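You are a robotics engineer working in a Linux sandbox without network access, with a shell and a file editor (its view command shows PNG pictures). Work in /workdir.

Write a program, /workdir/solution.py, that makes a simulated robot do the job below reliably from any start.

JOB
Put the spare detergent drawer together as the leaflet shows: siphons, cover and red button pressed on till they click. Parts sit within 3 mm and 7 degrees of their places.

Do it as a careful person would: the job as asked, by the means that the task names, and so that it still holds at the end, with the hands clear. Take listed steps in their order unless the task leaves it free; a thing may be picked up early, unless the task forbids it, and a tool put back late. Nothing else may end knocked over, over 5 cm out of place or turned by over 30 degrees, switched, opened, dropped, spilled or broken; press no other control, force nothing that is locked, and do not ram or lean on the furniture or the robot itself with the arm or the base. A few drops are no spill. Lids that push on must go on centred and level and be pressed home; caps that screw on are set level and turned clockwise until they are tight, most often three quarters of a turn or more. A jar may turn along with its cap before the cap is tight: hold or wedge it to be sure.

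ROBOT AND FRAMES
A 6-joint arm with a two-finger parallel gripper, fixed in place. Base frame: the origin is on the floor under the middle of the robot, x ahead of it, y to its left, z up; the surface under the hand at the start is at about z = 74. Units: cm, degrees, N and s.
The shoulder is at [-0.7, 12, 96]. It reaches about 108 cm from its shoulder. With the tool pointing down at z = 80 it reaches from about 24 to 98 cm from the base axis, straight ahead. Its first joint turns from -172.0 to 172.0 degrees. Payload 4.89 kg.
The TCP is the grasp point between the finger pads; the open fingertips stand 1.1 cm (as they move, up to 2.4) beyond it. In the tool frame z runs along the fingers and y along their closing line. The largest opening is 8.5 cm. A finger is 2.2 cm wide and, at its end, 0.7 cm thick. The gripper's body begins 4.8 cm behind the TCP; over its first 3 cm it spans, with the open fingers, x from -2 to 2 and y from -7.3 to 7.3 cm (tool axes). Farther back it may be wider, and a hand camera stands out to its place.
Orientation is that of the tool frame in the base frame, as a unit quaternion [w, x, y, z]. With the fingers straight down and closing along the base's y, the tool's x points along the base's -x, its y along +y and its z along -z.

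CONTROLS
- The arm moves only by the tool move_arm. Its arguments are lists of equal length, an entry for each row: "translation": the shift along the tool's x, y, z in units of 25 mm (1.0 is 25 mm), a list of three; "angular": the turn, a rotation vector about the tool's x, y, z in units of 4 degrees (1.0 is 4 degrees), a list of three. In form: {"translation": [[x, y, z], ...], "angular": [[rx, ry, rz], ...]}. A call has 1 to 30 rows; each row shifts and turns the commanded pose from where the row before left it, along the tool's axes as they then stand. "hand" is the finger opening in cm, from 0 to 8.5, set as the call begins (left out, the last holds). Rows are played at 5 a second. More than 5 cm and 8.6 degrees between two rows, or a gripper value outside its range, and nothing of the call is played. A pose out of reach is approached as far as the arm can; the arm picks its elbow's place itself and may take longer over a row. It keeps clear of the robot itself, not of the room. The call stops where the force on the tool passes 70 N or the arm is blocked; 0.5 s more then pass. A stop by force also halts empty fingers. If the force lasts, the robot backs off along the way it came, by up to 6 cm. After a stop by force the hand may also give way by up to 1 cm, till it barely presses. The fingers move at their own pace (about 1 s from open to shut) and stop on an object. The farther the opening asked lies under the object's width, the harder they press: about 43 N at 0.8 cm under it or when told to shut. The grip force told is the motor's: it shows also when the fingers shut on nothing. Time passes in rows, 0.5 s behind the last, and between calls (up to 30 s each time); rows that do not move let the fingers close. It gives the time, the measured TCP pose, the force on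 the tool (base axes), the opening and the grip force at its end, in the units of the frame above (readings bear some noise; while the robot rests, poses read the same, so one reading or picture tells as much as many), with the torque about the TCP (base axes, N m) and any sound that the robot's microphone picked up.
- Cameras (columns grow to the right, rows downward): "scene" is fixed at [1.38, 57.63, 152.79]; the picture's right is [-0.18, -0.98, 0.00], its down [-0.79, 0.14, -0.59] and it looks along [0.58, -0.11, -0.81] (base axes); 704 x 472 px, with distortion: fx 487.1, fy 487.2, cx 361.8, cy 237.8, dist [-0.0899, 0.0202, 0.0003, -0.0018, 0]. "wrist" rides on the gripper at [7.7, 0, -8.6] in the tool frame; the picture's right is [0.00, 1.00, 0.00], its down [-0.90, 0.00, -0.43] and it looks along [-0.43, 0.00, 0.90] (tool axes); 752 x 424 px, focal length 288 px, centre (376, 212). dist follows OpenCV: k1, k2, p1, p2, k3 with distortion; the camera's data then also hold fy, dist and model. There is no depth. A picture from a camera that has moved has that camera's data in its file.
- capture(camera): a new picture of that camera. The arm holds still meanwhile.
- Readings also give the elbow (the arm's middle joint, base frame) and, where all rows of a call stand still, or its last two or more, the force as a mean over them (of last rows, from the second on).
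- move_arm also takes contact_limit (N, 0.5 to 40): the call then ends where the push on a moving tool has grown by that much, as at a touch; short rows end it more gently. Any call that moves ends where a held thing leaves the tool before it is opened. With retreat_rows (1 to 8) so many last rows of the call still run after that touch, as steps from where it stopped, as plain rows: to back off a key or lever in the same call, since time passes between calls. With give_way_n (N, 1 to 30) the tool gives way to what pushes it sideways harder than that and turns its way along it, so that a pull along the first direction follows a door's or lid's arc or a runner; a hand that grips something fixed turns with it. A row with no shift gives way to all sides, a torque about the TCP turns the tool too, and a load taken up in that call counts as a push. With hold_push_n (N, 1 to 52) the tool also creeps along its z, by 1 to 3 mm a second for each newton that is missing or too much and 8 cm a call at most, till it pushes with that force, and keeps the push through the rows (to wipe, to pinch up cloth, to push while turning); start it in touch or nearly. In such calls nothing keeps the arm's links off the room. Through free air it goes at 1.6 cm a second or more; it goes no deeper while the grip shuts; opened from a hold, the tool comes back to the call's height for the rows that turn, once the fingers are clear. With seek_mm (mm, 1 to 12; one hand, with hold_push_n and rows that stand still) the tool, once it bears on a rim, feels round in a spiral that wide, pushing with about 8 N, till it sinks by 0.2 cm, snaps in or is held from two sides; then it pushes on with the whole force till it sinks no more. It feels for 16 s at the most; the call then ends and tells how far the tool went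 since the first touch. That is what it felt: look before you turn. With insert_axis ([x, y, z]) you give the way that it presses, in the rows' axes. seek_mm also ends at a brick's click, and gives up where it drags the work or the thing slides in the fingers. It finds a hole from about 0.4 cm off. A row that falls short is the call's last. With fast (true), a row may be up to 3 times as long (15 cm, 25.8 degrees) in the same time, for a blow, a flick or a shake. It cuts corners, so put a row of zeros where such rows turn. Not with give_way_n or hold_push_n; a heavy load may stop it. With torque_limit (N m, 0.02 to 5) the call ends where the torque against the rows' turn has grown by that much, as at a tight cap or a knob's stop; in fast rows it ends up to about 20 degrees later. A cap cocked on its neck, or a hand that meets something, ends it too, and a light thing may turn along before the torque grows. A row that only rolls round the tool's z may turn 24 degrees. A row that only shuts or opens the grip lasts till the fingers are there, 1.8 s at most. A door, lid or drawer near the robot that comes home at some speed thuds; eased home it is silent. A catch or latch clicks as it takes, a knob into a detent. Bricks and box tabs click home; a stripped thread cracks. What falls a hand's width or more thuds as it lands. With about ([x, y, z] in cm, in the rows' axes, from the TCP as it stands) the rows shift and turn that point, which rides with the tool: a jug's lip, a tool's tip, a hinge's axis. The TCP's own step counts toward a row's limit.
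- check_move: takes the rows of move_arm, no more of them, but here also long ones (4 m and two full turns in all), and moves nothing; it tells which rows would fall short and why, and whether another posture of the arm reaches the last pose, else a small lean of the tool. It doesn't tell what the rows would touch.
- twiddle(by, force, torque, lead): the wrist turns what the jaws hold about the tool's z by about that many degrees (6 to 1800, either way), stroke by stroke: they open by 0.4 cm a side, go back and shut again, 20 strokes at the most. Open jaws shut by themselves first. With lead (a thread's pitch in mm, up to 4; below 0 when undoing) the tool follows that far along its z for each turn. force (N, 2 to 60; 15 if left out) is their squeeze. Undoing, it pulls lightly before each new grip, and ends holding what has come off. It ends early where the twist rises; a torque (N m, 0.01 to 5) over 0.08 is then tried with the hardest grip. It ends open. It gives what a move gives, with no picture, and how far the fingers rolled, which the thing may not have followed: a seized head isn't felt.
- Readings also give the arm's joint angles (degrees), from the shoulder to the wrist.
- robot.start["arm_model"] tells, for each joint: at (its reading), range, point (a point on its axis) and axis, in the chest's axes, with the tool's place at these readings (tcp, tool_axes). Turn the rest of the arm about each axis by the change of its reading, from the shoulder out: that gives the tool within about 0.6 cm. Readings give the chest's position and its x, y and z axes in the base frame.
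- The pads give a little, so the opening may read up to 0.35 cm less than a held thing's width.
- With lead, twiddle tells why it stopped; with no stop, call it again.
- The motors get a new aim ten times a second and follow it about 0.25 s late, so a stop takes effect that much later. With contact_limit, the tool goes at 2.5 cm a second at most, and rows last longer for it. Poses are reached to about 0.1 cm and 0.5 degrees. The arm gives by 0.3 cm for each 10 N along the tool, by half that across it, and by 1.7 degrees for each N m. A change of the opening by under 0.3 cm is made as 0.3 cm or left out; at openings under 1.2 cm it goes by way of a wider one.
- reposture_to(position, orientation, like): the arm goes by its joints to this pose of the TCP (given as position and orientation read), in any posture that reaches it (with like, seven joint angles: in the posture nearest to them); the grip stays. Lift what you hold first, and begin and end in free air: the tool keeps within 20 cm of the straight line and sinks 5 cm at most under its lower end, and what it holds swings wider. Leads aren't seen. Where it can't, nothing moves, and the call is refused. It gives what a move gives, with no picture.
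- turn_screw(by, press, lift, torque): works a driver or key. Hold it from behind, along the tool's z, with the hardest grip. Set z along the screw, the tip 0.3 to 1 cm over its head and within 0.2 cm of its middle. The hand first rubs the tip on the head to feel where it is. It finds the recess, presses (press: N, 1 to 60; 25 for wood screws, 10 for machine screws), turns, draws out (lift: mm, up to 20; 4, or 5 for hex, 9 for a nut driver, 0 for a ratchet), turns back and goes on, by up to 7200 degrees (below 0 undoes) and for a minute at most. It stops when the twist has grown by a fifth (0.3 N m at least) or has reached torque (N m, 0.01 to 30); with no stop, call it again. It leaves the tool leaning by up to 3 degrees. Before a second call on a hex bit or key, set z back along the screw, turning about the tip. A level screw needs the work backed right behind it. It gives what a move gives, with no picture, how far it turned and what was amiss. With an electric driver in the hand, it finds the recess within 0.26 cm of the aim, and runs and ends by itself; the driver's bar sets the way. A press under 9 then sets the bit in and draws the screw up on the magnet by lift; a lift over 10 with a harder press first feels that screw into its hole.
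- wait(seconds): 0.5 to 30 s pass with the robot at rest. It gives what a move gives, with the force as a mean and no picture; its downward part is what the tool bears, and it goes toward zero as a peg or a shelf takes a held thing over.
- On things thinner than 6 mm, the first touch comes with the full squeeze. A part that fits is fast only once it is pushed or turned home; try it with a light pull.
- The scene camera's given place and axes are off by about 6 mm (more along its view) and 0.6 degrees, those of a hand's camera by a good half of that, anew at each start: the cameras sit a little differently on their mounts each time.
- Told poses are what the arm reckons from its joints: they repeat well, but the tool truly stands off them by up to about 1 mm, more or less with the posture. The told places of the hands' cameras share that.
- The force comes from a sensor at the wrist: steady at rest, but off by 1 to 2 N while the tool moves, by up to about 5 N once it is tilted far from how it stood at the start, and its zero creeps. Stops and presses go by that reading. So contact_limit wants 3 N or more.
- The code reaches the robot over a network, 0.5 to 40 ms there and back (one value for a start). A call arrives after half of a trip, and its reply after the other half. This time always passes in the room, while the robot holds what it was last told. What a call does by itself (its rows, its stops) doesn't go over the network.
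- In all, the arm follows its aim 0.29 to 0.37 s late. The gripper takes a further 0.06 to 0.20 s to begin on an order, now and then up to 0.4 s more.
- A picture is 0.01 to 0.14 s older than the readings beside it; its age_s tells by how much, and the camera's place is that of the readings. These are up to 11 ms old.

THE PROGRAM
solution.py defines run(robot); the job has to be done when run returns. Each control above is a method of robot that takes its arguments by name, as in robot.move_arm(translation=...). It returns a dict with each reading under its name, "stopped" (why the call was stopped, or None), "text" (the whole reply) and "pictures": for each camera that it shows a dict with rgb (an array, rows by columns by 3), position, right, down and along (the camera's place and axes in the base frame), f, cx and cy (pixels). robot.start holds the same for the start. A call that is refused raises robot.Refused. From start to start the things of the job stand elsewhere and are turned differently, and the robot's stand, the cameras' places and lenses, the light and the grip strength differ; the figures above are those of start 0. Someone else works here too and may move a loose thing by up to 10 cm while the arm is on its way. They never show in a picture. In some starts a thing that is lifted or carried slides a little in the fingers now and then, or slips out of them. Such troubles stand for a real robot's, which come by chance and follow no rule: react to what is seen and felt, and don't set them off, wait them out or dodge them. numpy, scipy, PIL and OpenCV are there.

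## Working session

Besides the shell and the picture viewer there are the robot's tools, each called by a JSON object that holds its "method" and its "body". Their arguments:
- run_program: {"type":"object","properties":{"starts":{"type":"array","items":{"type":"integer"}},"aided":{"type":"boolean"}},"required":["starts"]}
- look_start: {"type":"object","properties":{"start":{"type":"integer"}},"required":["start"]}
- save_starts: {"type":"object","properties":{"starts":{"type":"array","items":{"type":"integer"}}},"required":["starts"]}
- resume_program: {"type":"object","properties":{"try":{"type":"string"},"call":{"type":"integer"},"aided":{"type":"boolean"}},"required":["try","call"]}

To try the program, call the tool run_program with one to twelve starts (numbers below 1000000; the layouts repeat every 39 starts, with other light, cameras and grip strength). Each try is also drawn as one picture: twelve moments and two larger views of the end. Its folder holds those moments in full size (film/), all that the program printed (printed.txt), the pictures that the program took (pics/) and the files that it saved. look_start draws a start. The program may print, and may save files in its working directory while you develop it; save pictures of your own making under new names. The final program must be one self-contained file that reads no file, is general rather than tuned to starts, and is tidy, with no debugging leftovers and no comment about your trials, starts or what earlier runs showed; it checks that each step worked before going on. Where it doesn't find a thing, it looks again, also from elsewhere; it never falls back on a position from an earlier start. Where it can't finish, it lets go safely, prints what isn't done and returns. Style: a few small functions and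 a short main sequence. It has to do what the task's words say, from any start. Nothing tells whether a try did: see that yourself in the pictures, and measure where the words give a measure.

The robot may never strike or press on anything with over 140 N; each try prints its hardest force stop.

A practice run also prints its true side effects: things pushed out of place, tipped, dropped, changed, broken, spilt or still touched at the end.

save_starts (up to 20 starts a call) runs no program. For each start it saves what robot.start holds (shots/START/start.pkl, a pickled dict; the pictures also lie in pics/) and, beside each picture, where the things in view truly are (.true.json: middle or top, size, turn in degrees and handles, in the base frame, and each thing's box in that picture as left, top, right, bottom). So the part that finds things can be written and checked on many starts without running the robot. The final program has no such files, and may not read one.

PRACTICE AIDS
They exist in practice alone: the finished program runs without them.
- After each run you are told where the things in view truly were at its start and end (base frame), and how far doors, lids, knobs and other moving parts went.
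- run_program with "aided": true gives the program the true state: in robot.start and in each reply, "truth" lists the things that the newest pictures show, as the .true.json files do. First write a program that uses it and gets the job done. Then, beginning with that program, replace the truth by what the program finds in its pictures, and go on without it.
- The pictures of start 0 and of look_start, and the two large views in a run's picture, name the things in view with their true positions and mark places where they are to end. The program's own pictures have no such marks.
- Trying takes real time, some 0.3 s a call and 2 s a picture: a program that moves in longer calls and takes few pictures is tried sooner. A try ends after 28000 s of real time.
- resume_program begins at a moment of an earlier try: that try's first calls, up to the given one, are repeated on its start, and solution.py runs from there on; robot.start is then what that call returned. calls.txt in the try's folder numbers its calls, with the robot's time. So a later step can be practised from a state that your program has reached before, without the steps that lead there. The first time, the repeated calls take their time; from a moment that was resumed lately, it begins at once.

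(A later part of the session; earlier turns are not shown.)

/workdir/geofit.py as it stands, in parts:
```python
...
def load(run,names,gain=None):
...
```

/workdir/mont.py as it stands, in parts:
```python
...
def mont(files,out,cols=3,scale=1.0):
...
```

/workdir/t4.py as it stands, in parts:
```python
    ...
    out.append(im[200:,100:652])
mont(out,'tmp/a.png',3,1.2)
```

```bash
cd /workdir && cat src/20_view.py src/22_fit.py
```

```text
# ---------------------------------------------------------------- pictures

# Ranges of hue (degrees), saturation and value, once the table top is made neutral.
TONES = {
    "red": ((-20, 14), (0.4, 2), (0.1, 2)),
    "yellow": ((39, 66), (0.5, 2), (0.08, 2)),
    "green": ((95, 150), (0.36, 2), (0.14, 2)),
    "teal": ((168, 198), (0.42, 2), (0.16, 2)),
    "pale blue": ((203, 226), (0.27, 0.62), (0.28, 2)),
    "blue": ((217, 248), (0.57, 2), (0.14, 2)),
    "mat": ((125, 205), (0.08, 0.4), (0.1, 0.45)),
    "pale": (None, (-1, 0.2), (0.42, 2)),
    "grey": ((205, 330), (-1, 0.2), (0.17, 0.7)),
}


class View:
    """An undistorted, white-balanced picture with the pose of its camera."""

    def __init__(self, picture, gain=None):
        rgb = np.asarray(picture["rgb"])
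        self.f, self.centre = picture["f"], np.array([picture["cx"], picture["cy"]]) - 0.5
        if picture.get("dist") is not None:
            lens = np.array([[self.f, 0, self.centre[0]], [0, self.f, self.centre[1]], [0, 0, 1]])
            rgb = cv2.undistort(rgb, lens, np.asarray(picture["dist"], float))
        self.gain = white_gain(rgb) if gain is None else gain
        self.rgb = cv2.GaussianBlur((rgb * self.gain).astype(np.float32), (0, 0), 0.6)
        axes = np.stack([picture[k] for k in ("right", "down", "along")], 1)
        self.pose = self.told = frame(Rotation.from_matrix(axes).as_matrix(), picture["position"])
        self.clear = np.ones(rgb.shape[:2], np.uint8)
        self.tool, self.fingers, self.tones = None, None, {}

    def ride(self, mount, fault, gap):
        """Note that the camera rides on the hand, by a fault off its told mount."""
        self.tool, self.pose = self.told @ inv(mount), self.told @ fault
        self.fingers = Shape(finger_boxes(gap), step=50)
        self.clear[:] = 1
        for box in finger_boxes(gap):
            self.fill(self.clear, apply(self.tool, corners(box, 0.06)), 0)
        return self

    def fill(self, mask, points, value):
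        outline = cv2.convexHull(np.round(8 * np.clip(self.project(points), -3e3, 3e3)).astype(np.int32))
        cv2.fillConvexPoly(mask, outline, value, shift=3)

    def silhouette(self, shape, pose):
        mask = np.zeros_like(self.clear)
        for hull in shape.hulls:
            self.fill(mask, apply(pose, hull), 1)
        return mask

    def pixels(self, local):
        return self.centre + self.f * local[..., :2] / np.maximum(local[..., 2:], 0.5)

    def project(self, points):
        return self.pixels(apply(inv(self.pose), points))

    def on_plane(self, pixel, z):
        ray = self.pose[:3, :3] @ np.r_[(np.asarray(pixel) - self.centre) / self.f, 1]
        return self.pose[:3, 3] + ray * (z - self.pose[2, 3]) / min(ray[2], -1e-3)

    def inside(self, pixels, margin=4):
        return ((pixels >= margin) & (pixels < np.array(self.clear.shape[::-1]) - margin)).all(-1)

    def tone(self, name):
        """How much each pixel looks like a colour, from 0 to 1."""
        if name not in self.tones:
            hue, saturation, value = cv2.split(cv2.cvtColor(self.rgb, cv2.COLOR_RGB2HSV))
            hues, saturations, values = TONES[name]
            like = within(saturation, saturations, 0.08) * within(value, values, 0.06)
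            if hues:
                like *= within((hue - hues[0] + 30) % 360 + hues[0] - 30, hues, 6)
            self.tones[name] = like.astype(np.float32)
        return self.tones[name]

    def plan(self, image, points):
        """An image of this view looked up at points in space; zero where they are out of sight."""
        pixels = self.project(points)
        seen = self.inside(pixels, 1) & (sample(self.clear, pixels) > 0)
        values = sample(image, pixels)
        return values * (seen if values.ndim == seen.ndim else seen[..., None])


def within(values, limits, softness):
    return np.clip(0.5 + np.minimum(values - limits[0], limits[1] - values) / softness, 0, 1)


def white_gain(rgb):
    """Gains that turn the pale table top into a light neutral grey."""
    flat = cv2.blur(rgb, (7, 7))[::3, ::3].reshape(-1, 3).astype(float)
    level = flat.min(1)
    low, high = np.percentile(level, (78, 96))
    return 0.7 / np.median(flat[(level >= low) & (level <= high)], axis=0)


def sample(image, pixels):
    pixels = pixels.astype(np.float32)
    return cv2.remap(image, pixels[..., 0], pixels[..., 1], cv2.INTER_LINEAR, borderMode=cv2.BORDER_REPLICATE)


def grid(centre, half_x, half_y, step):
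    """Points of a level grid about a pose's origin, in that pose's x and y."""
    xs, ys = np.meshgrid(np.arange(-half_x, half_x + 1e-6, step), np.arange(-half_y, half_y + 1e-6, step))
    return apply(centre, np.stack([xs, ys, 0 * xs], -1))
# ---------------------------------------------------------------- fitting models to edges

class Body:
    """A shape with its looks: the tone within its outline, and its typical edge contrast."""

    def __init__(self, shape, tone=None, contrast=0.05, bright_top=False):
        self.shape, self.tone, self.contrast, self.bright_top = shape, tone, contrast, bright_top


class Trace:
    """The strength of a picture's edges across each visible edge of a posed body."""

    def __init__(self, view, body, pose, reach, screens=()):
        local = inv(view.pose) @ pose
        points, along, outward, outline, numbers = body.shape.edges(inv(local)[:3, 3])
        seen = apply(local, points)
        pixels = view.pixels(seen)
        tangent = view.pixels(apply(local, points + 0.01 * along)) - pixels
        keep = view.inside(pixels) & (seen[:, 2] > 3)
        keep &= np.linalg.norm(tangent, axis=1) * seen[:, 2] > 0.0025 * view.f
        for shape, where in list(screens) + ([(view.fingers, view.tool)] if view.fingers else []):
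            eye = apply(inv(where), view.pose[:3, 3])
            keep &= ~shape.hides(apply(inv(where) @ pose, points), eye, 0.05 * (shape is view.fingers))
        points, outward, outline, numbers, seen, pixels, tangent = (
            a[keep] for a in (points, outward, outline, numbers, seen, pixels, unit(tangent)))
        normal = tangent[:, ::-1] * (-1, 1)

        def side_of(direction):
            moved = view.pixels(apply(local, points + 0.01 * direction)) - pixels
            return np.where((moved * normal).sum(1) < 0, -1, 1)[:, None]

        normal = normal * side_of(outward)
        pull = view.f / seen[:, 2:] * np.c_[normal, -(normal * seen[:, :2]).sum(1) / seen[:, 2]]
        own = pull @ local[:3, :3]
        self.by_body, self.by_camera = np.c_[own, np.cross(points, own)], -np.c_[pull, np.cross(seen, pull)]
        self.reach, self.pixels, self.outline, self.contrast = reach, pixels, outline, body.contrast
        offsets = np.arange(-np.ceil(reach) - 1.5, np.ceil(reach) + 1.6, 0.5)
        self.offsets = offsets[1:-1]
        self.strength = np.zeros((len(points), len(self.offsets)))
        if not len(points):
            return
        across = pixels[:, None] + offsets[:, None] * normal[:, None]
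        profile = sum(sample(view.rgb, across + k * tangent[:, None]) for k in (-1.3, 0, 1.3)) / 3
        slope = profile[:, 2:] - profile[:, :-2]
        self.strength = np.linalg.norm(slope, axis=2)
        if body.tone:
            inner = [sample(view.tone(body.tone), across[:, 1:-1] - k * normal[:, None]) for k in (1.5, 2.5)]
            self.strength *= 0.15 + 0.85 * np.maximum(*inner)
        if body.bright_top:
            a, b = body.shape.face_a[numbers], body.shape.face_b[numbers]
            top = np.maximum(a[:, 2], b[:, 2]) > 0.7
            falling = -side_of(a + b - Z) * slope.sum(2) / np.sqrt(3)
            self.strength[top] = np.maximum(falling[top], 0)

    def saturated(self, strength):
        return strength ** 2 / (strength ** 2 + self.contrast ** 2)

    def nearest(self):
        """The offset of the likeliest edge at each sample, in pixels, and its weight."""
        s, rows = self.strength, np.arange(len(self.strength))
        peaks = (s[:, 1:-1] >= s[:, :-2]) & (s[:, 1:-1] > s[:, 2:])
        merit = peaks * np.sqrt(s[:, 1:-1]) * np.exp(-0.5 * (self.offsets[1:-1] / (0.6 * self.reach)) ** 2)
        best = merit.argmax(1) + 1
        before, peak, after = s[rows, best - 1], s[rows, best], s[rows, best + 1]
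        offset = self.offsets[best] + np.clip(0.25 * (before - after) / np.minimum(before - 2 * peak + after, -1e-9),
                                              -0.25, 0.25)
        weight = (merit.max(1) > 0) * self.saturated(peak) * np.where(self.outline, 1, 0.6)
        return offset, weight / (1 + (offset / (0.3 * self.reach)) ** 2)


def sweep(traces, sigma, rng):
    """The twist, within about sigma, that lays the model's edges on the most picture edges."""
    jacobian = np.vstack([t.by_body for t in traces])
    merit = np.vstack([t.saturated(t.strength) for t in traces]).astype(np.float32)
    if len(merit) < 8:
        return np.zeros(6)
    some = rng.permutation(len(merit))[:350]
    jacobian, merit, offsets = jacobian[some], merit[some], traces[0].offsets
    rows, centres = np.arange(len(merit)), np.zeros((1, 6))
    for width, blur in ((1, 3.5), (0.4, 2.5), (0.15, 1.5)):
        smooth = cv2.GaussianBlur(merit, (0, 1), blur)
        twists = centres[rng.integers(len(centres), size=900)] + width * sigma * rng.standard_normal((900, 6))
        twists[:len(centres)] = centres
        columns = np.clip(np.round(2 * (twists @ jacobian.T - offsets[0])).astype(int), 0, len(offsets) - 1)
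        score = smooth[rows, columns].mean(1) - 0.002 * ((twists / sigma) ** 2).sum(1)
        centres = twists[np.argsort(-score)[:12]]
    return centres[0]


def fit(body, guess, views, sigma, screens=(), search=0, reaches=(4, 3, 2, 1.5, 1.5)):
    """Refine a pose on the pictures. sigma is how far the guess may be off, as a twist about
    the body's middle; search is how many pixels to look round first.
    Returns the pose and the share of the visible edges that the pictures confirm."""
    to_middle, rng = frame(pos=body.shape.middle), np.random.default_rng(0)
    lever = np.eye(6)
    lever[:3, 3:] = np.cross(np.eye(3), body.shape.middle)
    sigma = np.asarray(sigma, float)
    root = sigma if sigma.ndim == 2 else np.diag(sigma)
    pose, traces = guess, []

    def trace_all(reach):
        found = [Trace(view, body, pose, reach, screens) for view in views]
        for trace in found:
            trace.by_body = trace.by_body @ lever @ root
        return found

    if search:
        pose = pose @ to_middle @ from_twist(root @ sweep(trace_all(search), np.ones(6), rng)) @ inv(to_middle)
    for reach in reaches:
        traces = trace_all(reach)
        jacobian = np.vstack([t.by_body for t in traces])
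        if len(jacobian) < 8:
            return pose, 0.0
        offset, weight = map(np.concatenate, zip(*(t.nearest() for t in traces)))
        weight = weight / max(1, weight.sum() / 400) / 0.8 ** 2
        strayed = np.linalg.solve(root, to_twist(inv(guess @ to_middle) @ pose @ to_middle))
        step = np.linalg.solve(jacobian.T @ (jacobian * weight[:, None]) + np.eye(6),
                               jacobian.T @ (weight * offset) - strayed)
        pose = pose @ to_middle @ from_twist(root @ step) @ inv(to_middle)
    return pose, support(traces)


def support(traces):
    hits = [np.where(t.outline, 1, 0.5) * np.array([t.saturated(t.strength[:, np.abs(t.offsets) < 0.6].max(1))
                                                    * (np.abs(t.nearest()[0]) < 1), np.ones(len(t.outline))])
            for t in traces if len(t.outline)]
    found, total = np.hstack(hits).sum(1) if hits else (0, 0)
    return found / (total + 4)


def level(pose, shift_cm, lift_cm, yaw, lean):
    """A matrix for fit()'s sigma whose entries are given in level axes instead of the body's."""
    axes = pose[:3, :3].T
    return np.kron(np.eye(2), axes) * spread((shift_cm, shift_cm, lift_cm), (lean, lean, yaw))


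TUB_BODY = Body(TUB, bright_top=True)


def rough_tub(views):
    """Where the dark work board lies among the pale table, as a pose of the tub, or None."""
    centre = views[0].on_plane(views[0].centre, TABLE_Z + BOARD_THICKNESS)
    points = grid(frame(pos=centre), 100, 100, 1.0)
    plan = sum(v.plan(v.tone("mat") - v.tone("pale"), points) for v in views).astype(np.float32)
    mats = sum(v.plan(v.tone("mat"), points) for v in views).astype(np.float32)
    best = (0, None)
    for yaw in range(0, 180, 2):
        x, y, _ = np.abs(np.moveaxis(grid(turn(Z, -yaw), 40, 40, 1.0), -1, 0))
        board = ((x < 31) & (y < 13.5) & (x > 7)).astype(np.float32)
        border = ((x < 35) & (y < 17.5) & ((x > 31) | (y > 13.5))).astype(np.float32)
        score = cv2.matchTemplate(plan, board - 1.5 * border, cv2.TM_CCORR)
        score *= cv2.matchTemplate(mats, board, cv2.TM_CCORR) > 0.25 * board.sum()
        _, value, _, (col, row) = cv2.minMaxLoc(score)
        if value > best[0]:
            best = (value, frame(pos=points[row + 40, col + 40]) @ turn(Z, yaw))
    return best[1]


def find_tub(views):
    """The tub's pose from an overview, or None. The board's two ways round are both tried."""
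    board = rough_tub(views)
    if board is None:
        return None
    tries = []
    for yaw in (0, 180):
        guess = board @ turn(Z, yaw) @ shift(y=1.25)
        tries.append(fit(TUB_BODY, guess, views, level(guess, 0.8, 0.5, 1.5, 0.3), search=14))
    pose, share = max(tries, key=lambda t: t[1])
    return pose if share > 0.25 else None


def calibrate(views, tub, fault):
    """The tub's pose and the hand camera's true place on its mount, from several views."""
    placed = []
    for view in views:
        view.pose = view.told @ fault
        pose, share = fit(TUB_BODY, tub, [view], spread(0.5, 0.7), search=14)
        placed.append(inv(view.pose) @ pose if share > 0.3 else None)
    pairs = [(view.told, seen) for view, seen in zip(views, placed) if seen is not None]
    to_rim = shift(z=RIM)

    def misfit(x):
        where, camera = tub @ from_twist(x[:6]), from_twist(x[6:])
        errors = [to_twist(inv(where @ to_rim) @ told @ camera @ seen @ to_rim) / spread(0.03, (0.2, 0.2, 0.06))
                  for told, seen in pairs]
        return np.r_[np.ravel(errors), x[6:] / spread(0.35, 0.4), (where[:2, 2] / np.radians(0.05))]

    answer = least_squares(misfit, np.r_[np.zeros(6), to_twist(fault)], loss="soft_l1", f_scale=2)
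    return tub @ from_twist(answer.x[:6]), from_twist(answer.x[6:]), len(pairs)
```

```bash
cd /workdir && cat src/30_arm.py main_x.py build.py lib.py tr.py mont.py
```

```text
# ---------------------------------------------------------------- arm

class Chain:
    """Forward and inverse kinematics from the arm model that the robot tells."""

    def __init__(self, start):
        model, chest = start["arm_model"], np.array(start["chest position"])
        self.rest, self.limits = np.array(model["at"], float), np.array(model["range"], float)
        self.points, self.axes = np.array(model["point"]) + chest, unit(model["axis"])
        self.crosses = [np.cross(np.eye(3), axis) for axis in self.axes]
        self.tool = frame(tool_pose(start)[:3, :3], np.array(model["tcp"]) + chest)

    def forward(self, joints):
        """The tool's pose, and a point and the axis of each joint."""
        rot, pos, points, axes = np.eye(3), np.zeros(3), [], []
        for point, axis, k, angle in zip(self.points, self.axes, self.crosses, np.radians(joints - self.rest)):
            points.append(rot @ point + pos)
            axes.append(rot @ axis)
            rot = rot @ (np.eye(3) + np.sin(angle) * k + (1 - np.cos(angle)) * k @ k)
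            pos = points[-1] - rot @ point
        return frame(rot, pos) @ self.tool, np.array(points), np.array(axes)

    def seed(self, pose):
        """The start's posture, swung towards the pose and with the wrist rolled to match it."""
        joints = self.rest.copy()
        goal, home = pose[:2, 3] - self.points[0, :2], self.tool[:2, 3] - self.points[0, :2]
        joints[0] += np.degrees(np.arctan2(home[0] * goal[1] - home[1] * goal[0], home @ goal))
        rest = inv(self.forward(joints)[0]) @ pose
        joints[6] += np.degrees(np.arctan2(rest[1, 0] - rest[0, 1], rest[0, 0] + rest[1, 1]))
        return joints

    def solve(self, pose):
        """Joint angles for a pose, or None if it is out of reach or too near a limit."""
        joints = self.seed(pose)
        for _ in range(25):
            tool, points, axes = self.forward(joints)
            error = np.r_[pose[:3, 3] - tool[:3, 3], 30 * rotvec(pose @ inv(tool))]
            if np.abs(error).max() < 1e-3:
                joints[6] = (joints[6] + 180) % 360 - 180
                room = np.minimum(joints - self.limits[:, 0], self.limits[:, 1] - joints)
                return joints if (room >= (5, 5, -1, 12, 5, 5, 6)).all() and 20 < joints[5] < 160 else None
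            jacobian = np.c_[np.cross(axes, tool[:3, 3] - points), 30 * axes].T
            step = np.linalg.solve(jacobian.T @ jacobian + 0.05 * np.eye(7), jacobian.T @ error)
            joints = joints + np.degrees(step) * min(1, 0.5 / max(np.abs(step).max(), 1e-9))
        return None


def tool_pose(reading):
    w, x, y, z = reading["orientation"]
    return frame(Rotation.from_quat([x, y, z, w]).as_matrix(), reading["position"])


def line(start, goal, step=3.0, swing=7.0):
    """Poses along the straight way to a goal, at most a step and a swing apart."""
    length, angle = apart(start, goal)
    count = max(1, int(np.ceil(max(length / step, angle / swing))))
    twist = to_twist(inv(start) @ goal)
    return [start @ from_twist(twist * k / count) for k in range(1, count + 1)]


def rows_along(start, poses):
    steps = np.array([to_twist(inv(a) @ b) for a, b in zip([start] + poses, poses)])
    return (steps[:, :3] / 2.5).tolist(), (np.degrees(steps[:, 3:]) / 4).tolist()


class Trouble(Exception):
    """A step went wrong in a way that calls for a fresh look and another try."""


class Arm:
    """The robot's controls, in poses."""

    def __init__(self, robot):
        self.robot, self.reading, self.chain = robot, robot.start, Chain(robot.start)
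        first = View(robot.start["pictures"]["wrist"])
        self.mount, self.fault, self.gain = inv(self.pose) @ first.told, np.eye(4), None

    @property
    def pose(self):
        return tool_pose(self.reading)

    @property
    def gap(self):
        return self.reading["finger_gap"]

    def play(self, poses, start=None, **options):
        """Run through poses. Returns why the arm stopped early, or None."""
        shifts, turns = rows_along(self.pose if start is None else start, poses)
        for k in range(0, len(shifts), 30):
            self.reading = self.robot.move_arm(translation=shifts[k:k + 30], angular=turns[k:k + 30], **options)
            if self.reading["stopped"]:
                break
        return self.reading["stopped"]

    def swing(self, goal):
        """Poses along a straight line, with the hand turning the way that its joints allow."""
        start, joints = self.pose, np.array(self.reading["joint angles"])
        target = self.chain.solve(goal)
        if target is None:
            raise Trouble("a pose is out of reach")
        count = int(max(apart(start, goal)[0] / 3.5, np.abs(target - joints).sum() / 12, 1)) + 1
        error = rotvec(inv(self.chain.forward(joints)[0]) @ start)
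        poses = [start]
        for s in np.linspace(0, 1, count + 1)[1:]:
            pose = self.chain.forward(joints + s * (target - joints))[0] @ from_twist(np.r_[0, 0, 0, (1 - s) * error])
            poses += line(poses[-1], frame(pose[:3, :3], start[:3, 3] + s * (goal[:3, 3] - start[:3, 3])), 4.5, 8.2)
        return poses[1:]

    def set_gap(self, gap):
        self.play([self.pose], hand=float(np.clip(gap, 0, WIDE_OPEN)))

    def look(self):
        view = View(self.robot.capture(camera="wrist")["pictures"]["wrist"], self.gain)
        return view.ride(self.mount, self.fault, self.gap)

    def viewpoint(self, target, heading, lean, distance):
        """The tool pose that aims the hand's camera at a point, leaning from the vertical."""
        camera = frame(pos=target) @ turn(Z, heading) @ turn(Y, -lean) @ DOWN @ turn(Z, 90) @ shift(z=-distance)
        return camera @ inv(self.mount)
def run(robot):
    import pickle
    arm=Arm(robot); T={t['name']:t for t in robot.start['truth']}; rec=[]
    def snap(tag,goal):
        if arm.chain.solve(goal) is None: rec.append((tag,None,None)); return
        if arm.play(arm.swing(goal)+[goal]): print('stop',arm.reading['stopped'])
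        r=robot.capture(camera='wrist'); rec.append((tag,r['pictures']['wrist'],{k:v for k,v in arm.reading.items() if k!='pictures'}))
    b=rough_tub([View(robot.start['pictures']['scene']),View(robot.start['pictures']['wrist']).ride(arm.mount,arm.fault,8.5)])
    b=b@turn(Z,180) if b[0,1]<0 else b
    tub=b@shift(y=1.25); h=np.degrees(np.arctan2(b[1,1],b[0,1]))
    snap('over',arm.viewpoint(apply(tub,(0,0,0)),h,12,45))
    for k,(az,lean,d) in enumerate([(-100,25,24),(0,55,26),(0,2,21),(90,25,24)]):
        snap(f'cal{k}',arm.viewpoint(apply(tub,(0,0,4)),h+az,lean,d))
    for k,p in enumerate([(20,2,0),(0,-16,0),(-20,-4,0)]):
        snap(f'sur{k}',arm.viewpoint(apply(tub,p),h,12,36))
    for n in ('drawer front panel','blue siphon','yellow gel insert','green siphon','pale blue siphon cover','red release button'):
        t={t['name']:t for t in arm.reading['truth']}.get(n,T[n]); c=np.array(t['centre']); az=np.degrees(np.arctan2(c[1],c[0]-6))
        for k,a in enumerate((-40,40)):
            snap(f'{n}{k}',arm.viewpoint(c,az+a,28,(97.5-c[2])/np.cos(np.radians(28))))
    pickle.dump((robot.start,rec),open('rec.pkl','wb'))
import glob,sys
def source(last='99'):
    return '\n\n'.join(open(f).read() for f in sorted(glob.glob('/workdir/src/*.py')) if f.split('/')[-1][:2]<=last)
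if __name__=='__main__':
    s=source()
    if len(sys.argv)>1: s+='\n\n'+open(sys.argv[1]).read()
    open('/workdir/solution.py','w').write(s)
import sys,glob,pickle,json
sys.path.insert(0,'/workdir')
for _f in sorted(glob.glob('/workdir/src/*.py')):
    exec(compile(open(_f).read(),_f,'exec'))
from mont import mont
np.set_printoptions(precision=3,suppress=True,linewidth=150)
import json,numpy as np,pickle,cv2
def truth(s):
    return {t['name']:t for c in('scene','wrist') for t in json.load(open(f'/workdir/shots/{s}/pics/000_{c}.true.json'))['things']}
def start(s): return pickle.load(open(f'/workdir/shots/{s}/start.pkl','rb'))
import sys,cv2,numpy as np
def mont(files,out,cols=3,scale=1.0):
    ims=[cv2.imread(f) if isinstance(f,str) else f for f in files]
    ims=[cv2.resize(i,None,fx=scale,fy=scale,interpolation=cv2.INTER_AREA if scale<1 else cv2.INTER_CUBIC) for i in ims]
    h=max(i.shape[0] for i in ims); w=max(i.shape[1] for i in ims)
    rows=(len(ims)+cols-1)//cols
    M=np.zeros((rows*h,cols*w,3),np.uint8)
    for k,i in enumerate(ims):
        M[k//cols*h:k//cols*h+i.shape[0],k%cols*w:k%cols*w+i.shape[1]]=i
    cv2.imwrite(out,M)
if __name__=='__main__':
    mont(sys.argv[4:],sys.argv[1],int(sys.argv[2]),float(sys.argv[3]))
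```

```bash
cd /workdir && python build.py main_x.py && python -c "import solution" && df -h /workdir | tail -1
```

```text
/dev/vda        252G  1.7G   80G   3% /
```

{"method": "run_program", "body": {"starts": [0,2], "aided": true}}

```text
start 0: the program ran to its end; ended at 75 s after 40 calls; force stops 0; side effects: none; picture: runs/008_start0/film.png
truly, at the start (base frame, cm): teal liquid gate middle [42.5, 71.5, 78.0], turned -45.0 degrees; grey powder grille middle [68.0, 26.9, 78.0], turned -45.0 degrees; yellow gel insert middle [40.7, 64.1, 78.0], turned -138.0 degrees; drawer front panel middle [29.5, 48.6, 77.9], turned -168.0 degrees; blue siphon middle [43.5, 59.0, 77.0], turned -45.0 degrees; green siphon middle [48.6, 32.1, 74.9], turned 5.0 degrees; pale blue siphon cover middle [67.3, 39.7, 76.3], turned 63.0 degrees; red release button middle [81.0, 41.7, 76.3], turned -73.0 degrees; detergent drawer tub middle [56.5, 50.9, 77.4], turned -45.0 degrees; drawer work board middle [54.8, 49.1, 75.1], turned -45.0 degrees; drawer leaflet middle [73.4, 69.2, 87.3], turned -50.0 degrees
truly, at the end (base frame, cm): teal liquid gate middle [42.5, 71.5, 78.0], turned -45.0 degrees; grey powder grille middle [68.0, 26.9, 78.0], turned -45.0 degrees; yellow gel insert middle [40.7, 64.1, 78.0], turned -138.0 degrees; drawer front panel middle [29.5, 48.6, 77.9], turned -168.0 degrees; blue siphon middle [43.5, 59.0, 77.0], turned -45.0 degrees; green siphon middle [48.6, 32.1, 74.9], turned 5.0 degrees; pale blue siphon cover middle [67.3, 39.7, 76.3], turned 63.0 degrees; red release button middle [81.0, 41.7, 76.3], turned -73.0 degrees; detergent drawer tub middle [56.5, 50.9, 77.4], turned -45.0 degrees; drawer work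 board middle [54.8, 49.1, 75.1], turned -45.0 degrees; drawer leaflet middle [73.4, 69.2, 87.3], turned -50.0 degrees

start 2: the program ran to its end; ended at 81 s after 40 calls; force stops 0; side effects: none; picture: runs/008_start2/film.png
truly, at the start (base frame, cm): teal liquid gate middle [46.0, 68.0, 78.0], turned -45.0 degrees; grey powder grille middle [71.5, 23.4, 78.0], turned -45.0 degrees; yellow gel insert middle [54.4, 63.8, 78.0], turned 114.0 degrees; drawer front panel middle [28.3, 47.8, 75.2], turned 148.0 degrees; blue siphon middle [46.3, 62.8, 76.0], turned 15.0 degrees; green siphon middle [50.2, 36.3, 76.0], turned 38.0 degrees; pale blue siphon cover middle [73.2, 37.1, 76.3], turned -45.0 degrees; red release button middle [92.3, 31.2, 75.0], turned -118.0 degrees; detergent drawer tub middle [60.1, 47.3, 77.4], turned -45.0 degrees; drawer work board middle [58.3, 45.6, 75.1], turned -45.0 degrees
truly, at the end (base frame, cm): teal liquid gate middle [46.0, 68.0, 78.0], turned -45.0 degrees; grey powder grille middle [71.5, 23.4, 78.0], turned -45.0 degrees; yellow gel insert middle [54.4, 63.8, 78.0], turned 114.0 degrees; drawer front panel middle [28.3, 47.8, 75.2], turned 148.0 degrees; blue siphon middle [46.3, 62.8, 76.0], turned 15.0 degrees; green siphon middle [50.2, 36.3, 76.0], turned 38.0 degrees; pale blue siphon cover middle [73.2, 37.1, 76.3], turned -45.0 degrees; red release button middle [92.3, 31.2, 75.0], turned -118.0 degrees; detergent drawer tub middle [60.1, 47.3, 77.4], turned -45.0 degrees; drawer work board middle [58.3, 45.6, 75.1], turned -45.0 degrees; drawer leaflet middle [74.9, 66.2, 87.3], turned -44.0 degrees
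```

```bash
cd /workdir && cat > t6.py <<'E'
from lib import *
st,rec=pickle.load(open(sys.argv[1]+'/rec.pkl','rb'))
ims=[]
for tag,p,r in rec:
    if p is None: print(tag,'none'); continue
    im=np.ascontiguousarray(p['rgb'][...,::-1]); cv2.putText(im,tag,(5,25),0,0.9,(0,0,255),2); ims.append(im)
mont(ims,'tmp/a.png',4,0.6)
E
python t6.py runs/008_start0; ls runs/008_start0
```

```text
calls.txt
film
film.png
pics
printed.txt
rec.pkl
solution.py
```

View /workdir/tmp/a.png

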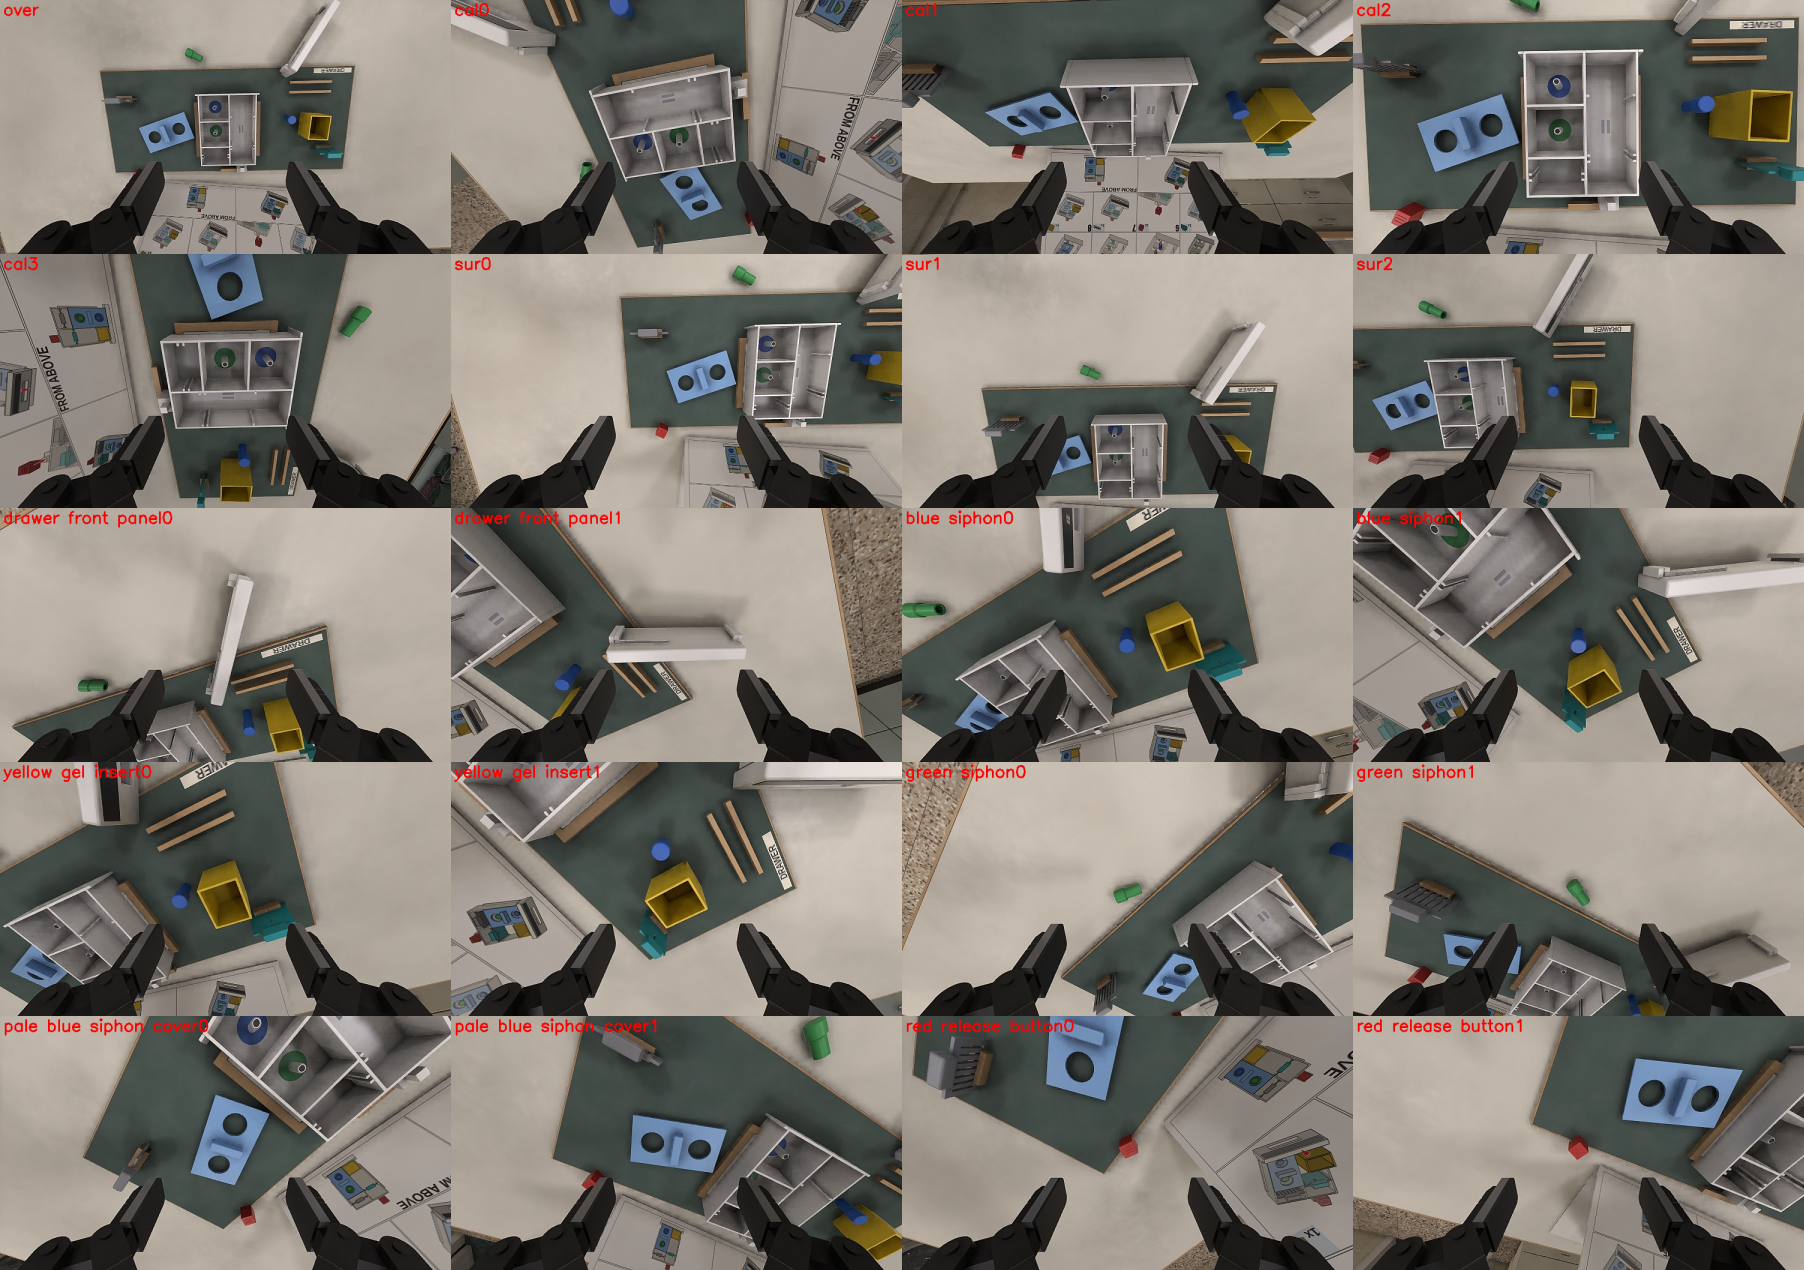

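{"method": "run_program", "body": {"starts": [1,3,4,5,7,8,9,11,14,16,18,21], "aided": true}}

```text
start 1: the program ran to its end; ended at 78 s after 40 calls; force stops 0; side effects: none; picture: runs/009_start1/film.png
truly, at the start (base frame, cm): teal liquid gate middle [49.6, 57.3, 78.0], turned -45.0 degrees; grey powder grille middle [75.0, 12.8, 78.0], turned -45.0 degrees; yellow gel insert middle [57.9, 48.3, 78.0], turned 108.0 degrees; drawer front panel middle [37.5, 33.6, 77.3], turned 129.0 degrees; blue siphon middle [48.4, 46.9, 76.0], turned -176.0 degrees; green siphon middle [64.8, 15.7, 76.0], turned 19.0 degrees; pale blue siphon cover middle [69.9, 24.0, 76.3], turned 123.0 degrees; red release button middle [80.8, 20.2, 76.3], turned -162.0 degrees
truly, at the end (base frame, cm): teal liquid gate middle [49.6, 57.3, 78.0], turned -45.0 degrees; grey powder grille middle [75.0, 12.8, 78.0], turned -45.0 degrees; yellow gel insert middle [57.9, 48.3, 78.0], turned 108.0 degrees; drawer front panel middle [37.5, 33.6, 77.3], turned 129.0 degrees; blue siphon middle [48.4, 46.9, 76.0], turned -176.0 degrees; green siphon middle [64.8, 15.7, 76.0], turned 19.0 degrees; pale blue siphon cover middle [69.9, 24.0, 76.3], turned 123.0 degrees; red release button middle [80.8, 20.2, 76.3], turned -162.0 degrees; detergent drawer tub middle [63.6, 36.7, 77.4], turned -45.0 degrees; drawer work board middle [61.9, 35.0, 75.1], turned -45.0 degrees; drawer leaflet middle [82.5, 52.7, 87.3], turned -40.0 degrees

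start 3: the program ran to its end; ended at 80 s after 40 calls; force stops 0; side effects: none; picture: runs/009_start3/film.png
truly, at the start (base frame, cm): teal liquid gate middle [56.6, 57.4, 78.0], turned -45.0 degrees; grey powder grille middle [82.1, 12.8, 78.0], turned -45.0 degrees; yellow gel insert middle [64.8, 51.4, 78.0], turned 82.0 degrees; drawer front panel middle [43.1, 36.1, 78.0], turned 87.0 degrees; blue siphon middle [62.7, 43.5, 76.0], turned -77.0 degrees; green siphon middle [76.4, 14.9, 76.0], turned -56.0 degrees; pale blue siphon cover middle [83.8, 26.5, 76.3], turned -45.0 degrees; red release button middle [87.0, 15.4, 76.3], turned 49.0 degrees
truly, at the end (base frame, cm): teal liquid gate middle [56.6, 57.4, 78.0], turned -45.0 degrees; grey powder grille middle [82.1, 12.8, 78.0], turned -45.0 degrees; yellow gel insert middle [64.8, 51.4, 78.0], turned 82.0 degrees; drawer front panel middle [43.1, 36.1, 78.0], turned 87.0 degrees; blue siphon middle [62.7, 43.5, 76.0], turned -77.0 degrees; green siphon middle [76.4, 14.9, 76.0], turned -56.0 degrees; pale blue siphon cover middle [83.8, 26.5, 76.3], turned -45.0 degrees; red release button middle [87.0, 15.4, 76.3], turned 49.0 degrees; detergent drawer tub middle [70.7, 36.8, 77.4], turned -45.0 degrees; drawer work board middle [68.9, 35.0, 75.1], turned -45.0 degrees; drawer leaflet middle [86.7, 55.0, 87.3], turned -41.0 degrees

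start 4: the program ran to its end; ended at 80 s after 40 calls; force stops 0; side effects: none; picture: runs/009_start4/film.png
truly, at the start (base frame, cm): teal liquid gate middle [49.6, 71.5, 78.0], turned -45.0 degrees; grey powder grille middle [75.0, 26.9, 78.0], turned -45.0 degrees; yellow gel insert middle [54.9, 60.9, 78.0], turned -19.0 degrees; drawer front panel middle [32.1, 52.1, 75.2], turned -38.0 degrees; blue siphon middle [51.8, 55.4, 76.0], turned -130.0 degrees; green siphon middle [67.2, 29.1, 76.0], turned 122.0 degrees; pale blue siphon cover middle [75.9, 39.0, 76.3], turned -154.0 degrees; red release button middle [68.4, 34.8, 76.3], turned -171.0 degrees
truly, at the end (base frame, cm): teal liquid gate middle [49.6, 71.5, 78.0], turned -45.0 degrees; grey powder grille middle [75.0, 26.9, 78.0], turned -45.0 degrees; yellow gel insert middle [54.9, 60.9, 78.0], turned -19.0 degrees; drawer front panel middle [32.1, 52.1, 75.2], turned -38.0 degrees; blue siphon middle [51.8, 55.4, 76.0], turned -130.0 degrees; green siphon middle [67.2, 29.1, 76.0], turned 122.0 degrees; pale blue siphon cover middle [75.9, 39.0, 76.3], turned -154.0 degrees; red release button middle [68.4, 34.8, 76.3], turned -171.0 degrees; detergent drawer tub middle [63.6, 50.9, 77.4], turned -45.0 degrees; drawer work board middle [61.9, 49.1, 75.1], turned -45.0 degrees; drawer leaflet middle [77.5, 73.7, 87.3], turned -43.0 degrees

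start 5: the program ran to its end; ended at 77 s after 40 calls; force stops 0; side effects: none; picture: runs/009_start5/film.png
truly, at the start (base frame, cm): teal liquid gate middle [42.5, 71.5, 78.0], turned -45.0 degrees; grey powder grille middle [68.0, 26.9, 78.0], turned -45.0 degrees; yellow gel insert middle [41.9, 63.1, 78.0], turned -59.0 degrees; drawer front panel middle [34.9, 57.6, 78.4], turned -45.0 degrees; blue siphon middle [53.5, 62.9, 76.0], turned 110.0 degrees; green siphon middle [52.6, 30.7, 75.5], turned -99.0 degrees; pale blue siphon cover middle [65.0, 39.5, 76.3], turned 151.0 degrees; red release button middle [76.1, 32.2, 76.3], turned 8.0 degrees; detergent drawer tub middle [56.5, 50.9, 77.4], turned -45.0 degrees; drawer work board middle [54.8, 49.1, 75.1], turned -45.0 degrees
truly, at the end (base frame, cm): teal liquid gate middle [42.5, 71.5, 78.0], turned -45.0 degrees; grey powder grille middle [68.0, 26.9, 78.0], turned -45.0 degrees; yellow gel insert middle [41.9, 63.1, 78.0], turned -59.0 degrees; drawer front panel middle [34.9, 57.6, 78.4], turned -45.0 degrees; blue siphon middle [53.5, 62.9, 76.0], turned 110.0 degrees; green siphon middle [52.6, 30.7, 75.5], turned -99.0 degrees; pale blue siphon cover middle [65.0, 39.5, 76.3], turned 151.0 degrees; red release button middle [76.1, 32.2, 76.3], turned 8.0 degrees; detergent drawer tub middle [56.5, 50.9, 77.4], turned -45.0 degrees; drawer work board middle [54.8, 49.1, 75.1], turned -45.0 degrees; drawer leaflet middle [75.2, 66.9, 87.3], turned -49.0 degrees

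start 7: the program ran to its end; ended at 75 s after 36 calls; force stops 0; side effects: none; picture: runs/009_start7/film.png
truly, at the start (base frame, cm): teal liquid gate middle [56.6, 71.5, 78.0], turned -45.0 degrees; grey powder grille middle [82.1, 26.9, 78.0], turned -45.0 degrees; yellow gel insert middle [65.6, 65.1, 78.0], turned -2.0 degrees; drawer front panel middle [38.2, 52.9, 75.8], turned -25.0 degrees; blue siphon middle [56.1, 58.4, 76.0], turned -180.0 degrees; green siphon middle [65.4, 36.8, 76.0], turned 105.0 degrees; pale blue siphon cover middle [86.8, 44.1, 76.3], turned -150.0 degrees; red release button middle [75.9, 34.2, 76.3], turned -99.0 degrees
truly, at the end (base frame, cm): teal liquid gate middle [56.6, 71.5, 78.0], turned -45.0 degrees; grey powder grille middle [82.1, 26.9, 78.0], turned -45.0 degrees; yellow gel insert middle [65.6, 65.1, 78.0], turned -2.0 degrees; drawer front panel middle [38.2, 52.9, 75.8], turned -25.0 degrees; blue siphon middle [56.1, 58.4, 76.0], turned -180.0 degrees; green siphon middle [65.4, 36.8, 76.0], turned 105.0 degrees; pale blue siphon cover middle [86.8, 44.1, 76.3], turned -150.0 degrees; red release button middle [75.9, 34.2, 76.3], turned -99.0 degrees; detergent drawer tub middle [70.7, 50.9, 77.4], turned -45.0 degrees; drawer work board middle [68.9, 49.1, 75.1], turned -45.0 degrees; drawer leaflet middle [87.3, 70.5, 87.3], turned -43.0 degrees

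start 8: the program ran to its end; ended at 82 s after 40 calls; force stops 0; side effects: none; picture: runs/009_start8/film.png
truly, at the start (base frame, cm): teal liquid gate middle [49.6, 64.4, 78.0], turned -45.0 degrees; grey powder grille middle [75.0, 19.9, 78.0], turned -45.0 degrees; yellow gel insert middle [48.4, 57.3, 78.0], turned 133.0 degrees; drawer front panel middle [36.6, 41.1, 75.2], turned 148.0 degrees; blue siphon middle [52.9, 52.6, 76.0], turned -76.0 degrees; green siphon middle [62.2, 18.4, 74.9], turned -8.0 degrees; pale blue siphon cover middle [79.8, 31.7, 76.3], turned -9.0 degrees; red release button middle [91.6, 29.8, 76.3], turned 157.0 degrees; detergent drawer tub middle [63.6, 43.8, 77.4], turned -45.0 degrees; drawer work board middle [61.9, 42.1, 75.1], turned -45.0 degrees
truly, at the end (base frame, cm): grey powder grille middle [75.0, 19.9, 78.0], turned -45.0 degrees; drawer front panel middle [36.6, 41.1, 75.2], turned 148.0 degrees; green siphon middle [62.2, 18.4, 74.9], turned -8.0 degrees; pale blue siphon cover middle [79.8, 31.7, 76.3], turned -9.0 degrees; red release button middle [91.6, 29.8, 76.3], turned 157.0 degrees; detergent drawer tub middle [63.6, 43.8, 77.4], turned -45.0 degrees; drawer work board middle [61.9, 42.1, 75.1], turned -45.0 degrees; drawer leaflet middle [80.0, 62.4, 87.3], turned -44.0 degrees

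start 9: the program ran to its end; ended at 82 s after 40 calls; force stops 0; side effects: none; picture: runs/009_start9/film.png
truly, at the start (base frame, cm): teal liquid gate middle [49.6, 71.5, 78.0], turned -45.0 degrees; grey powder grille middle [75.0, 26.9, 78.0], turned -45.0 degrees; yellow gel insert middle [55.7, 62.1, 78.0], turned -87.0 degrees; drawer front panel middle [38.5, 47.5, 75.9], turned -6.0 degrees; blue siphon middle [47.5, 58.4, 76.0], turned 145.0 degrees; green siphon middle [68.1, 29.7, 76.0], turned -135.0 degrees; pale blue siphon cover middle [76.7, 40.7, 76.3], turned -45.0 degrees; red release button middle [82.4, 36.6, 76.3], turned -179.0 degrees
truly, at the end (base frame, cm): teal liquid gate middle [49.6, 71.5, 78.0], turned -45.0 degrees; grey powder grille middle [75.0, 26.9, 78.0], turned -45.0 degrees; yellow gel insert middle [55.7, 62.1, 78.0], turned -87.0 degrees; drawer front panel middle [38.5, 47.5, 75.9], turned -6.0 degrees; blue siphon middle [47.5, 58.4, 76.0], turned 145.0 degrees; green siphon middle [68.1, 29.7, 76.0], turned -135.0 degrees; pale blue siphon cover middle [76.7, 40.7, 76.3], turned -45.0 degrees; red release button middle [82.4, 36.6, 76.3], turned -179.0 degrees; detergent drawer tub middle [63.6, 50.9, 77.4], turned -45.0 degrees; drawer work board middle [61.9, 49.1, 75.1], turned -45.0 degrees; drawer leaflet middle [75.5, 73.5, 87.3], turned -50.0 degrees

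start 11: the program ran to its end; ended at 82 s after 40 calls; force stops 0; side effects: none; picture: runs/009_start11/film.png
truly, at the start (base frame, cm): teal liquid gate middle [49.6, 64.4, 78.0], turned -45.0 degrees; grey powder grille middle [75.0, 19.9, 78.0], turned -45.0 degrees; yellow gel insert middle [49.9, 52.5, 78.0], turned -174.0 degrees; drawer front panel middle [42.0, 50.5, 78.4], turned -45.0 degrees; blue siphon middle [53.8, 72.8, 74.9], turned 115.0 degrees; green siphon middle [66.1, 14.5, 74.9], turned -155.0 degrees; pale blue siphon cover middle [75.3, 36.0, 76.3], turned 130.0 degrees; red release button middle [88.0, 34.2, 76.3], turned 36.0 degrees
truly, at the end (base frame, cm): grey powder grille middle [75.0, 19.9, 78.0], turned -45.0 degrees; yellow gel insert middle [49.9, 52.5, 78.0], turned -174.0 degrees; drawer front panel middle [42.0, 50.5, 78.4], turned -45.0 degrees; green siphon middle [66.1, 14.5, 74.9], turned -155.0 degrees; pale blue siphon cover middle [75.3, 36.0, 76.3], turned 130.0 degrees; red release button middle [88.0, 34.2, 76.3], turned 36.0 degrees; detergent drawer tub middle [63.6, 43.8, 77.4], turned -45.0 degrees; drawer work board middle [61.9, 42.1, 75.1], turned -45.0 degrees; drawer leaflet middle [78.8, 62.4, 87.3], turned -46.0 degrees

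start 14: the program ran to its end; ended at 83 s after 40 calls; force stops 0; side effects: none; picture: runs/009_start14/film.png
truly, at the start (base frame, cm): teal liquid gate middle [56.6, 57.3, 78.0], turned -45.0 degrees; grey powder grille middle [82.1, 12.8, 78.0], turned -45.0 degrees; yellow gel insert middle [64.1, 53.2, 78.0], turned -31.0 degrees; drawer front panel middle [44.8, 31.2, 75.3], turned 167.0 degrees; blue siphon middle [55.8, 48.0, 76.0], turned -143.0 degrees; green siphon middle [56.1, 22.1, 74.9], turned -89.0 degrees; pale blue siphon cover middle [89.3, 24.4, 76.3], turned -58.0 degrees; red release button middle [74.3, 21.7, 76.3], turned -126.0 degrees
truly, at the end (base frame, cm): teal liquid gate middle [56.6, 57.3, 78.0], turned -45.0 degrees; grey powder grille middle [82.1, 12.8, 78.0], turned -45.0 degrees; yellow gel insert middle [64.1, 53.2, 78.0], turned -31.0 degrees; drawer front panel middle [44.8, 31.2, 75.3], turned 167.0 degrees; blue siphon middle [55.8, 48.0, 76.0], turned -143.0 degrees; green siphon middle [56.1, 22.1, 74.9], turned -89.0 degrees; pale blue siphon cover middle [89.3, 24.4, 76.3], turned -58.0 degrees; red release button middle [74.3, 21.7, 76.3], turned -126.0 degrees; detergent drawer tub middle [70.7, 36.7, 77.4], turned -45.0 degrees; drawer work board middle [68.9, 35.0, 75.1], turned -45.0 degrees; drawer leaflet middle [90.6, 53.5, 87.3], turned -44.0 degrees

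start 16: the program ran to its end; ended at 74 s after 36 calls; force stops 0; side effects: none; picture: runs/009_start16/film.png
truly, at the start (base frame, cm): teal liquid gate middle [56.6, 64.4, 78.0], turned -45.0 degrees; grey powder grille middle [82.1, 19.9, 78.0], turned -45.0 degrees; yellow gel insert middle [62.0, 56.8, 78.0], turned -33.0 degrees; drawer front panel middle [57.3, 38.5, 78.4], turned -37.0 degrees; blue siphon middle [61.1, 65.2, 76.0], turned 65.0 degrees; green siphon middle [67.9, 19.3, 74.9], turned -52.0 degrees; pale blue siphon cover middle [85.9, 36.6, 76.3], turned 40.0 degrees; red release button middle [93.9, 28.1, 76.3], turned 121.0 degrees; drawer work board middle [68.9, 42.1, 75.1], turned -45.0 degrees; detergent drawer tub middle [70.7, 43.8, 77.4], turned -45.0 degrees
truly, at the end (base frame, cm): teal liquid gate middle [56.6, 64.4, 78.0], turned -45.0 degrees; grey powder grille middle [82.1, 19.9, 78.0], turned -45.0 degrees; yellow gel insert middle [62.0, 56.8, 78.0], turned -33.0 degrees; drawer front panel middle [57.3, 38.5, 78.4], turned -37.0 degrees; blue siphon middle [61.1, 65.2, 76.0], turned 65.0 degrees; green siphon middle [67.9, 19.3, 74.9], turned -52.0 degrees; pale blue siphon cover middle [85.9, 36.6, 76.3], turned 40.0 degrees; red release button middle [93.9, 28.1, 76.3], turned 121.0 degrees; detergent drawer tub middle [70.7, 43.8, 77.4], turned -45.0 degrees; drawer work board middle [68.9, 42.1, 75.1], turned -45.0 degrees; drawer leaflet middle [89.7, 60.6, 87.3], turned -41.0 degrees

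start 18: the program ran to its end; ended at 63 s after 32 calls; force stops 0; side effects: none; picture: runs/009_start18/film.png
truly, at the start (base frame, cm): teal liquid gate middle [60.2, 60.9, 78.0], turned -45.0 degrees; grey powder grille middle [85.6, 16.3, 78.0], turned -45.0 degrees; yellow gel insert middle [66.5, 53.0, 78.0], turned -134.0 degrees; drawer front panel middle [42.2, 41.2, 75.8], turned -16.0 degrees; blue siphon middle [57.9, 49.7, 76.0], turned 146.0 degrees; green siphon middle [73.1, 17.0, 74.9], turned 58.0 degrees; pale blue siphon cover middle [87.3, 30.1, 76.3], turned -45.0 degrees; red release button middle [98.6, 20.9, 76.3], turned -66.0 degrees
truly, at the end (base frame, cm): teal liquid gate middle [60.2, 60.9, 78.0], turned -45.0 degrees; grey powder grille middle [85.6, 16.3, 78.0], turned -45.0 degrees; yellow gel insert middle [66.5, 53.0, 78.0], turned -134.0 degrees; drawer front panel middle [42.2, 41.2, 75.8], turned -16.0 degrees; blue siphon middle [57.9, 49.7, 76.0], turned 146.0 degrees; green siphon middle [73.1, 17.0, 74.9], turned 58.0 degrees; pale blue siphon cover middle [87.3, 30.1, 76.3], turned -45.0 degrees; red release button middle [98.6, 20.9, 76.3], turned -66.0 degrees; detergent drawer tub middle [74.2, 40.3, 77.4], turned -45.0 degrees; drawer work board middle [72.5, 38.5, 75.1], turned -45.0 degrees; drawer leaflet middle [84.3, 63.2, 87.3], turned -47.0 degrees

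start 21: the program ran to its end; ended at 80 s after 40 calls; force stops 0; side effects: none; picture: runs/009_start21/film.png
truly, at the start (base frame, cm): teal liquid gate middle [46.0, 60.9, 78.0], turned -45.0 degrees; grey powder grille middle [71.5, 16.4, 78.0], turned -45.0 degrees; yellow gel insert middle [52.3, 55.2, 78.0], turned -45.0 degrees; drawer front panel middle [26.0, 45.3, 75.2], turned -43.0 degrees; blue siphon middle [47.7, 44.3, 76.0], turned 23.0 degrees; green siphon middle [52.0, 27.7, 76.0], turned -109.0 degrees; pale blue siphon cover middle [73.1, 27.3, 76.3], turned -28.0 degrees; red release button middle [85.9, 18.1, 75.0], turned -134.0 degrees
truly, at the end (base frame, cm): teal liquid gate middle [46.0, 60.9, 78.0], turned -45.0 degrees; grey powder grille middle [71.5, 16.4, 78.0], turned -45.0 degrees; yellow gel insert middle [52.3, 55.2, 78.0], turned -45.0 degrees; drawer front panel middle [26.0, 45.3, 75.2], turned -43.0 degrees; blue siphon middle [47.7, 44.3, 76.0], turned 23.0 degrees; green siphon middle [52.0, 27.7, 76.0], turned -109.0 degrees; pale blue siphon cover middle [73.1, 27.3, 76.3], turned -28.0 degrees; red release button middle [85.9, 18.1, 75.0], turned -134.0 degrees; detergent drawer tub middle [60.1, 40.3, 77.4], turned -45.0 degrees; drawer work board middle [58.3, 38.6, 75.1], turned -45.0 degrees
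```

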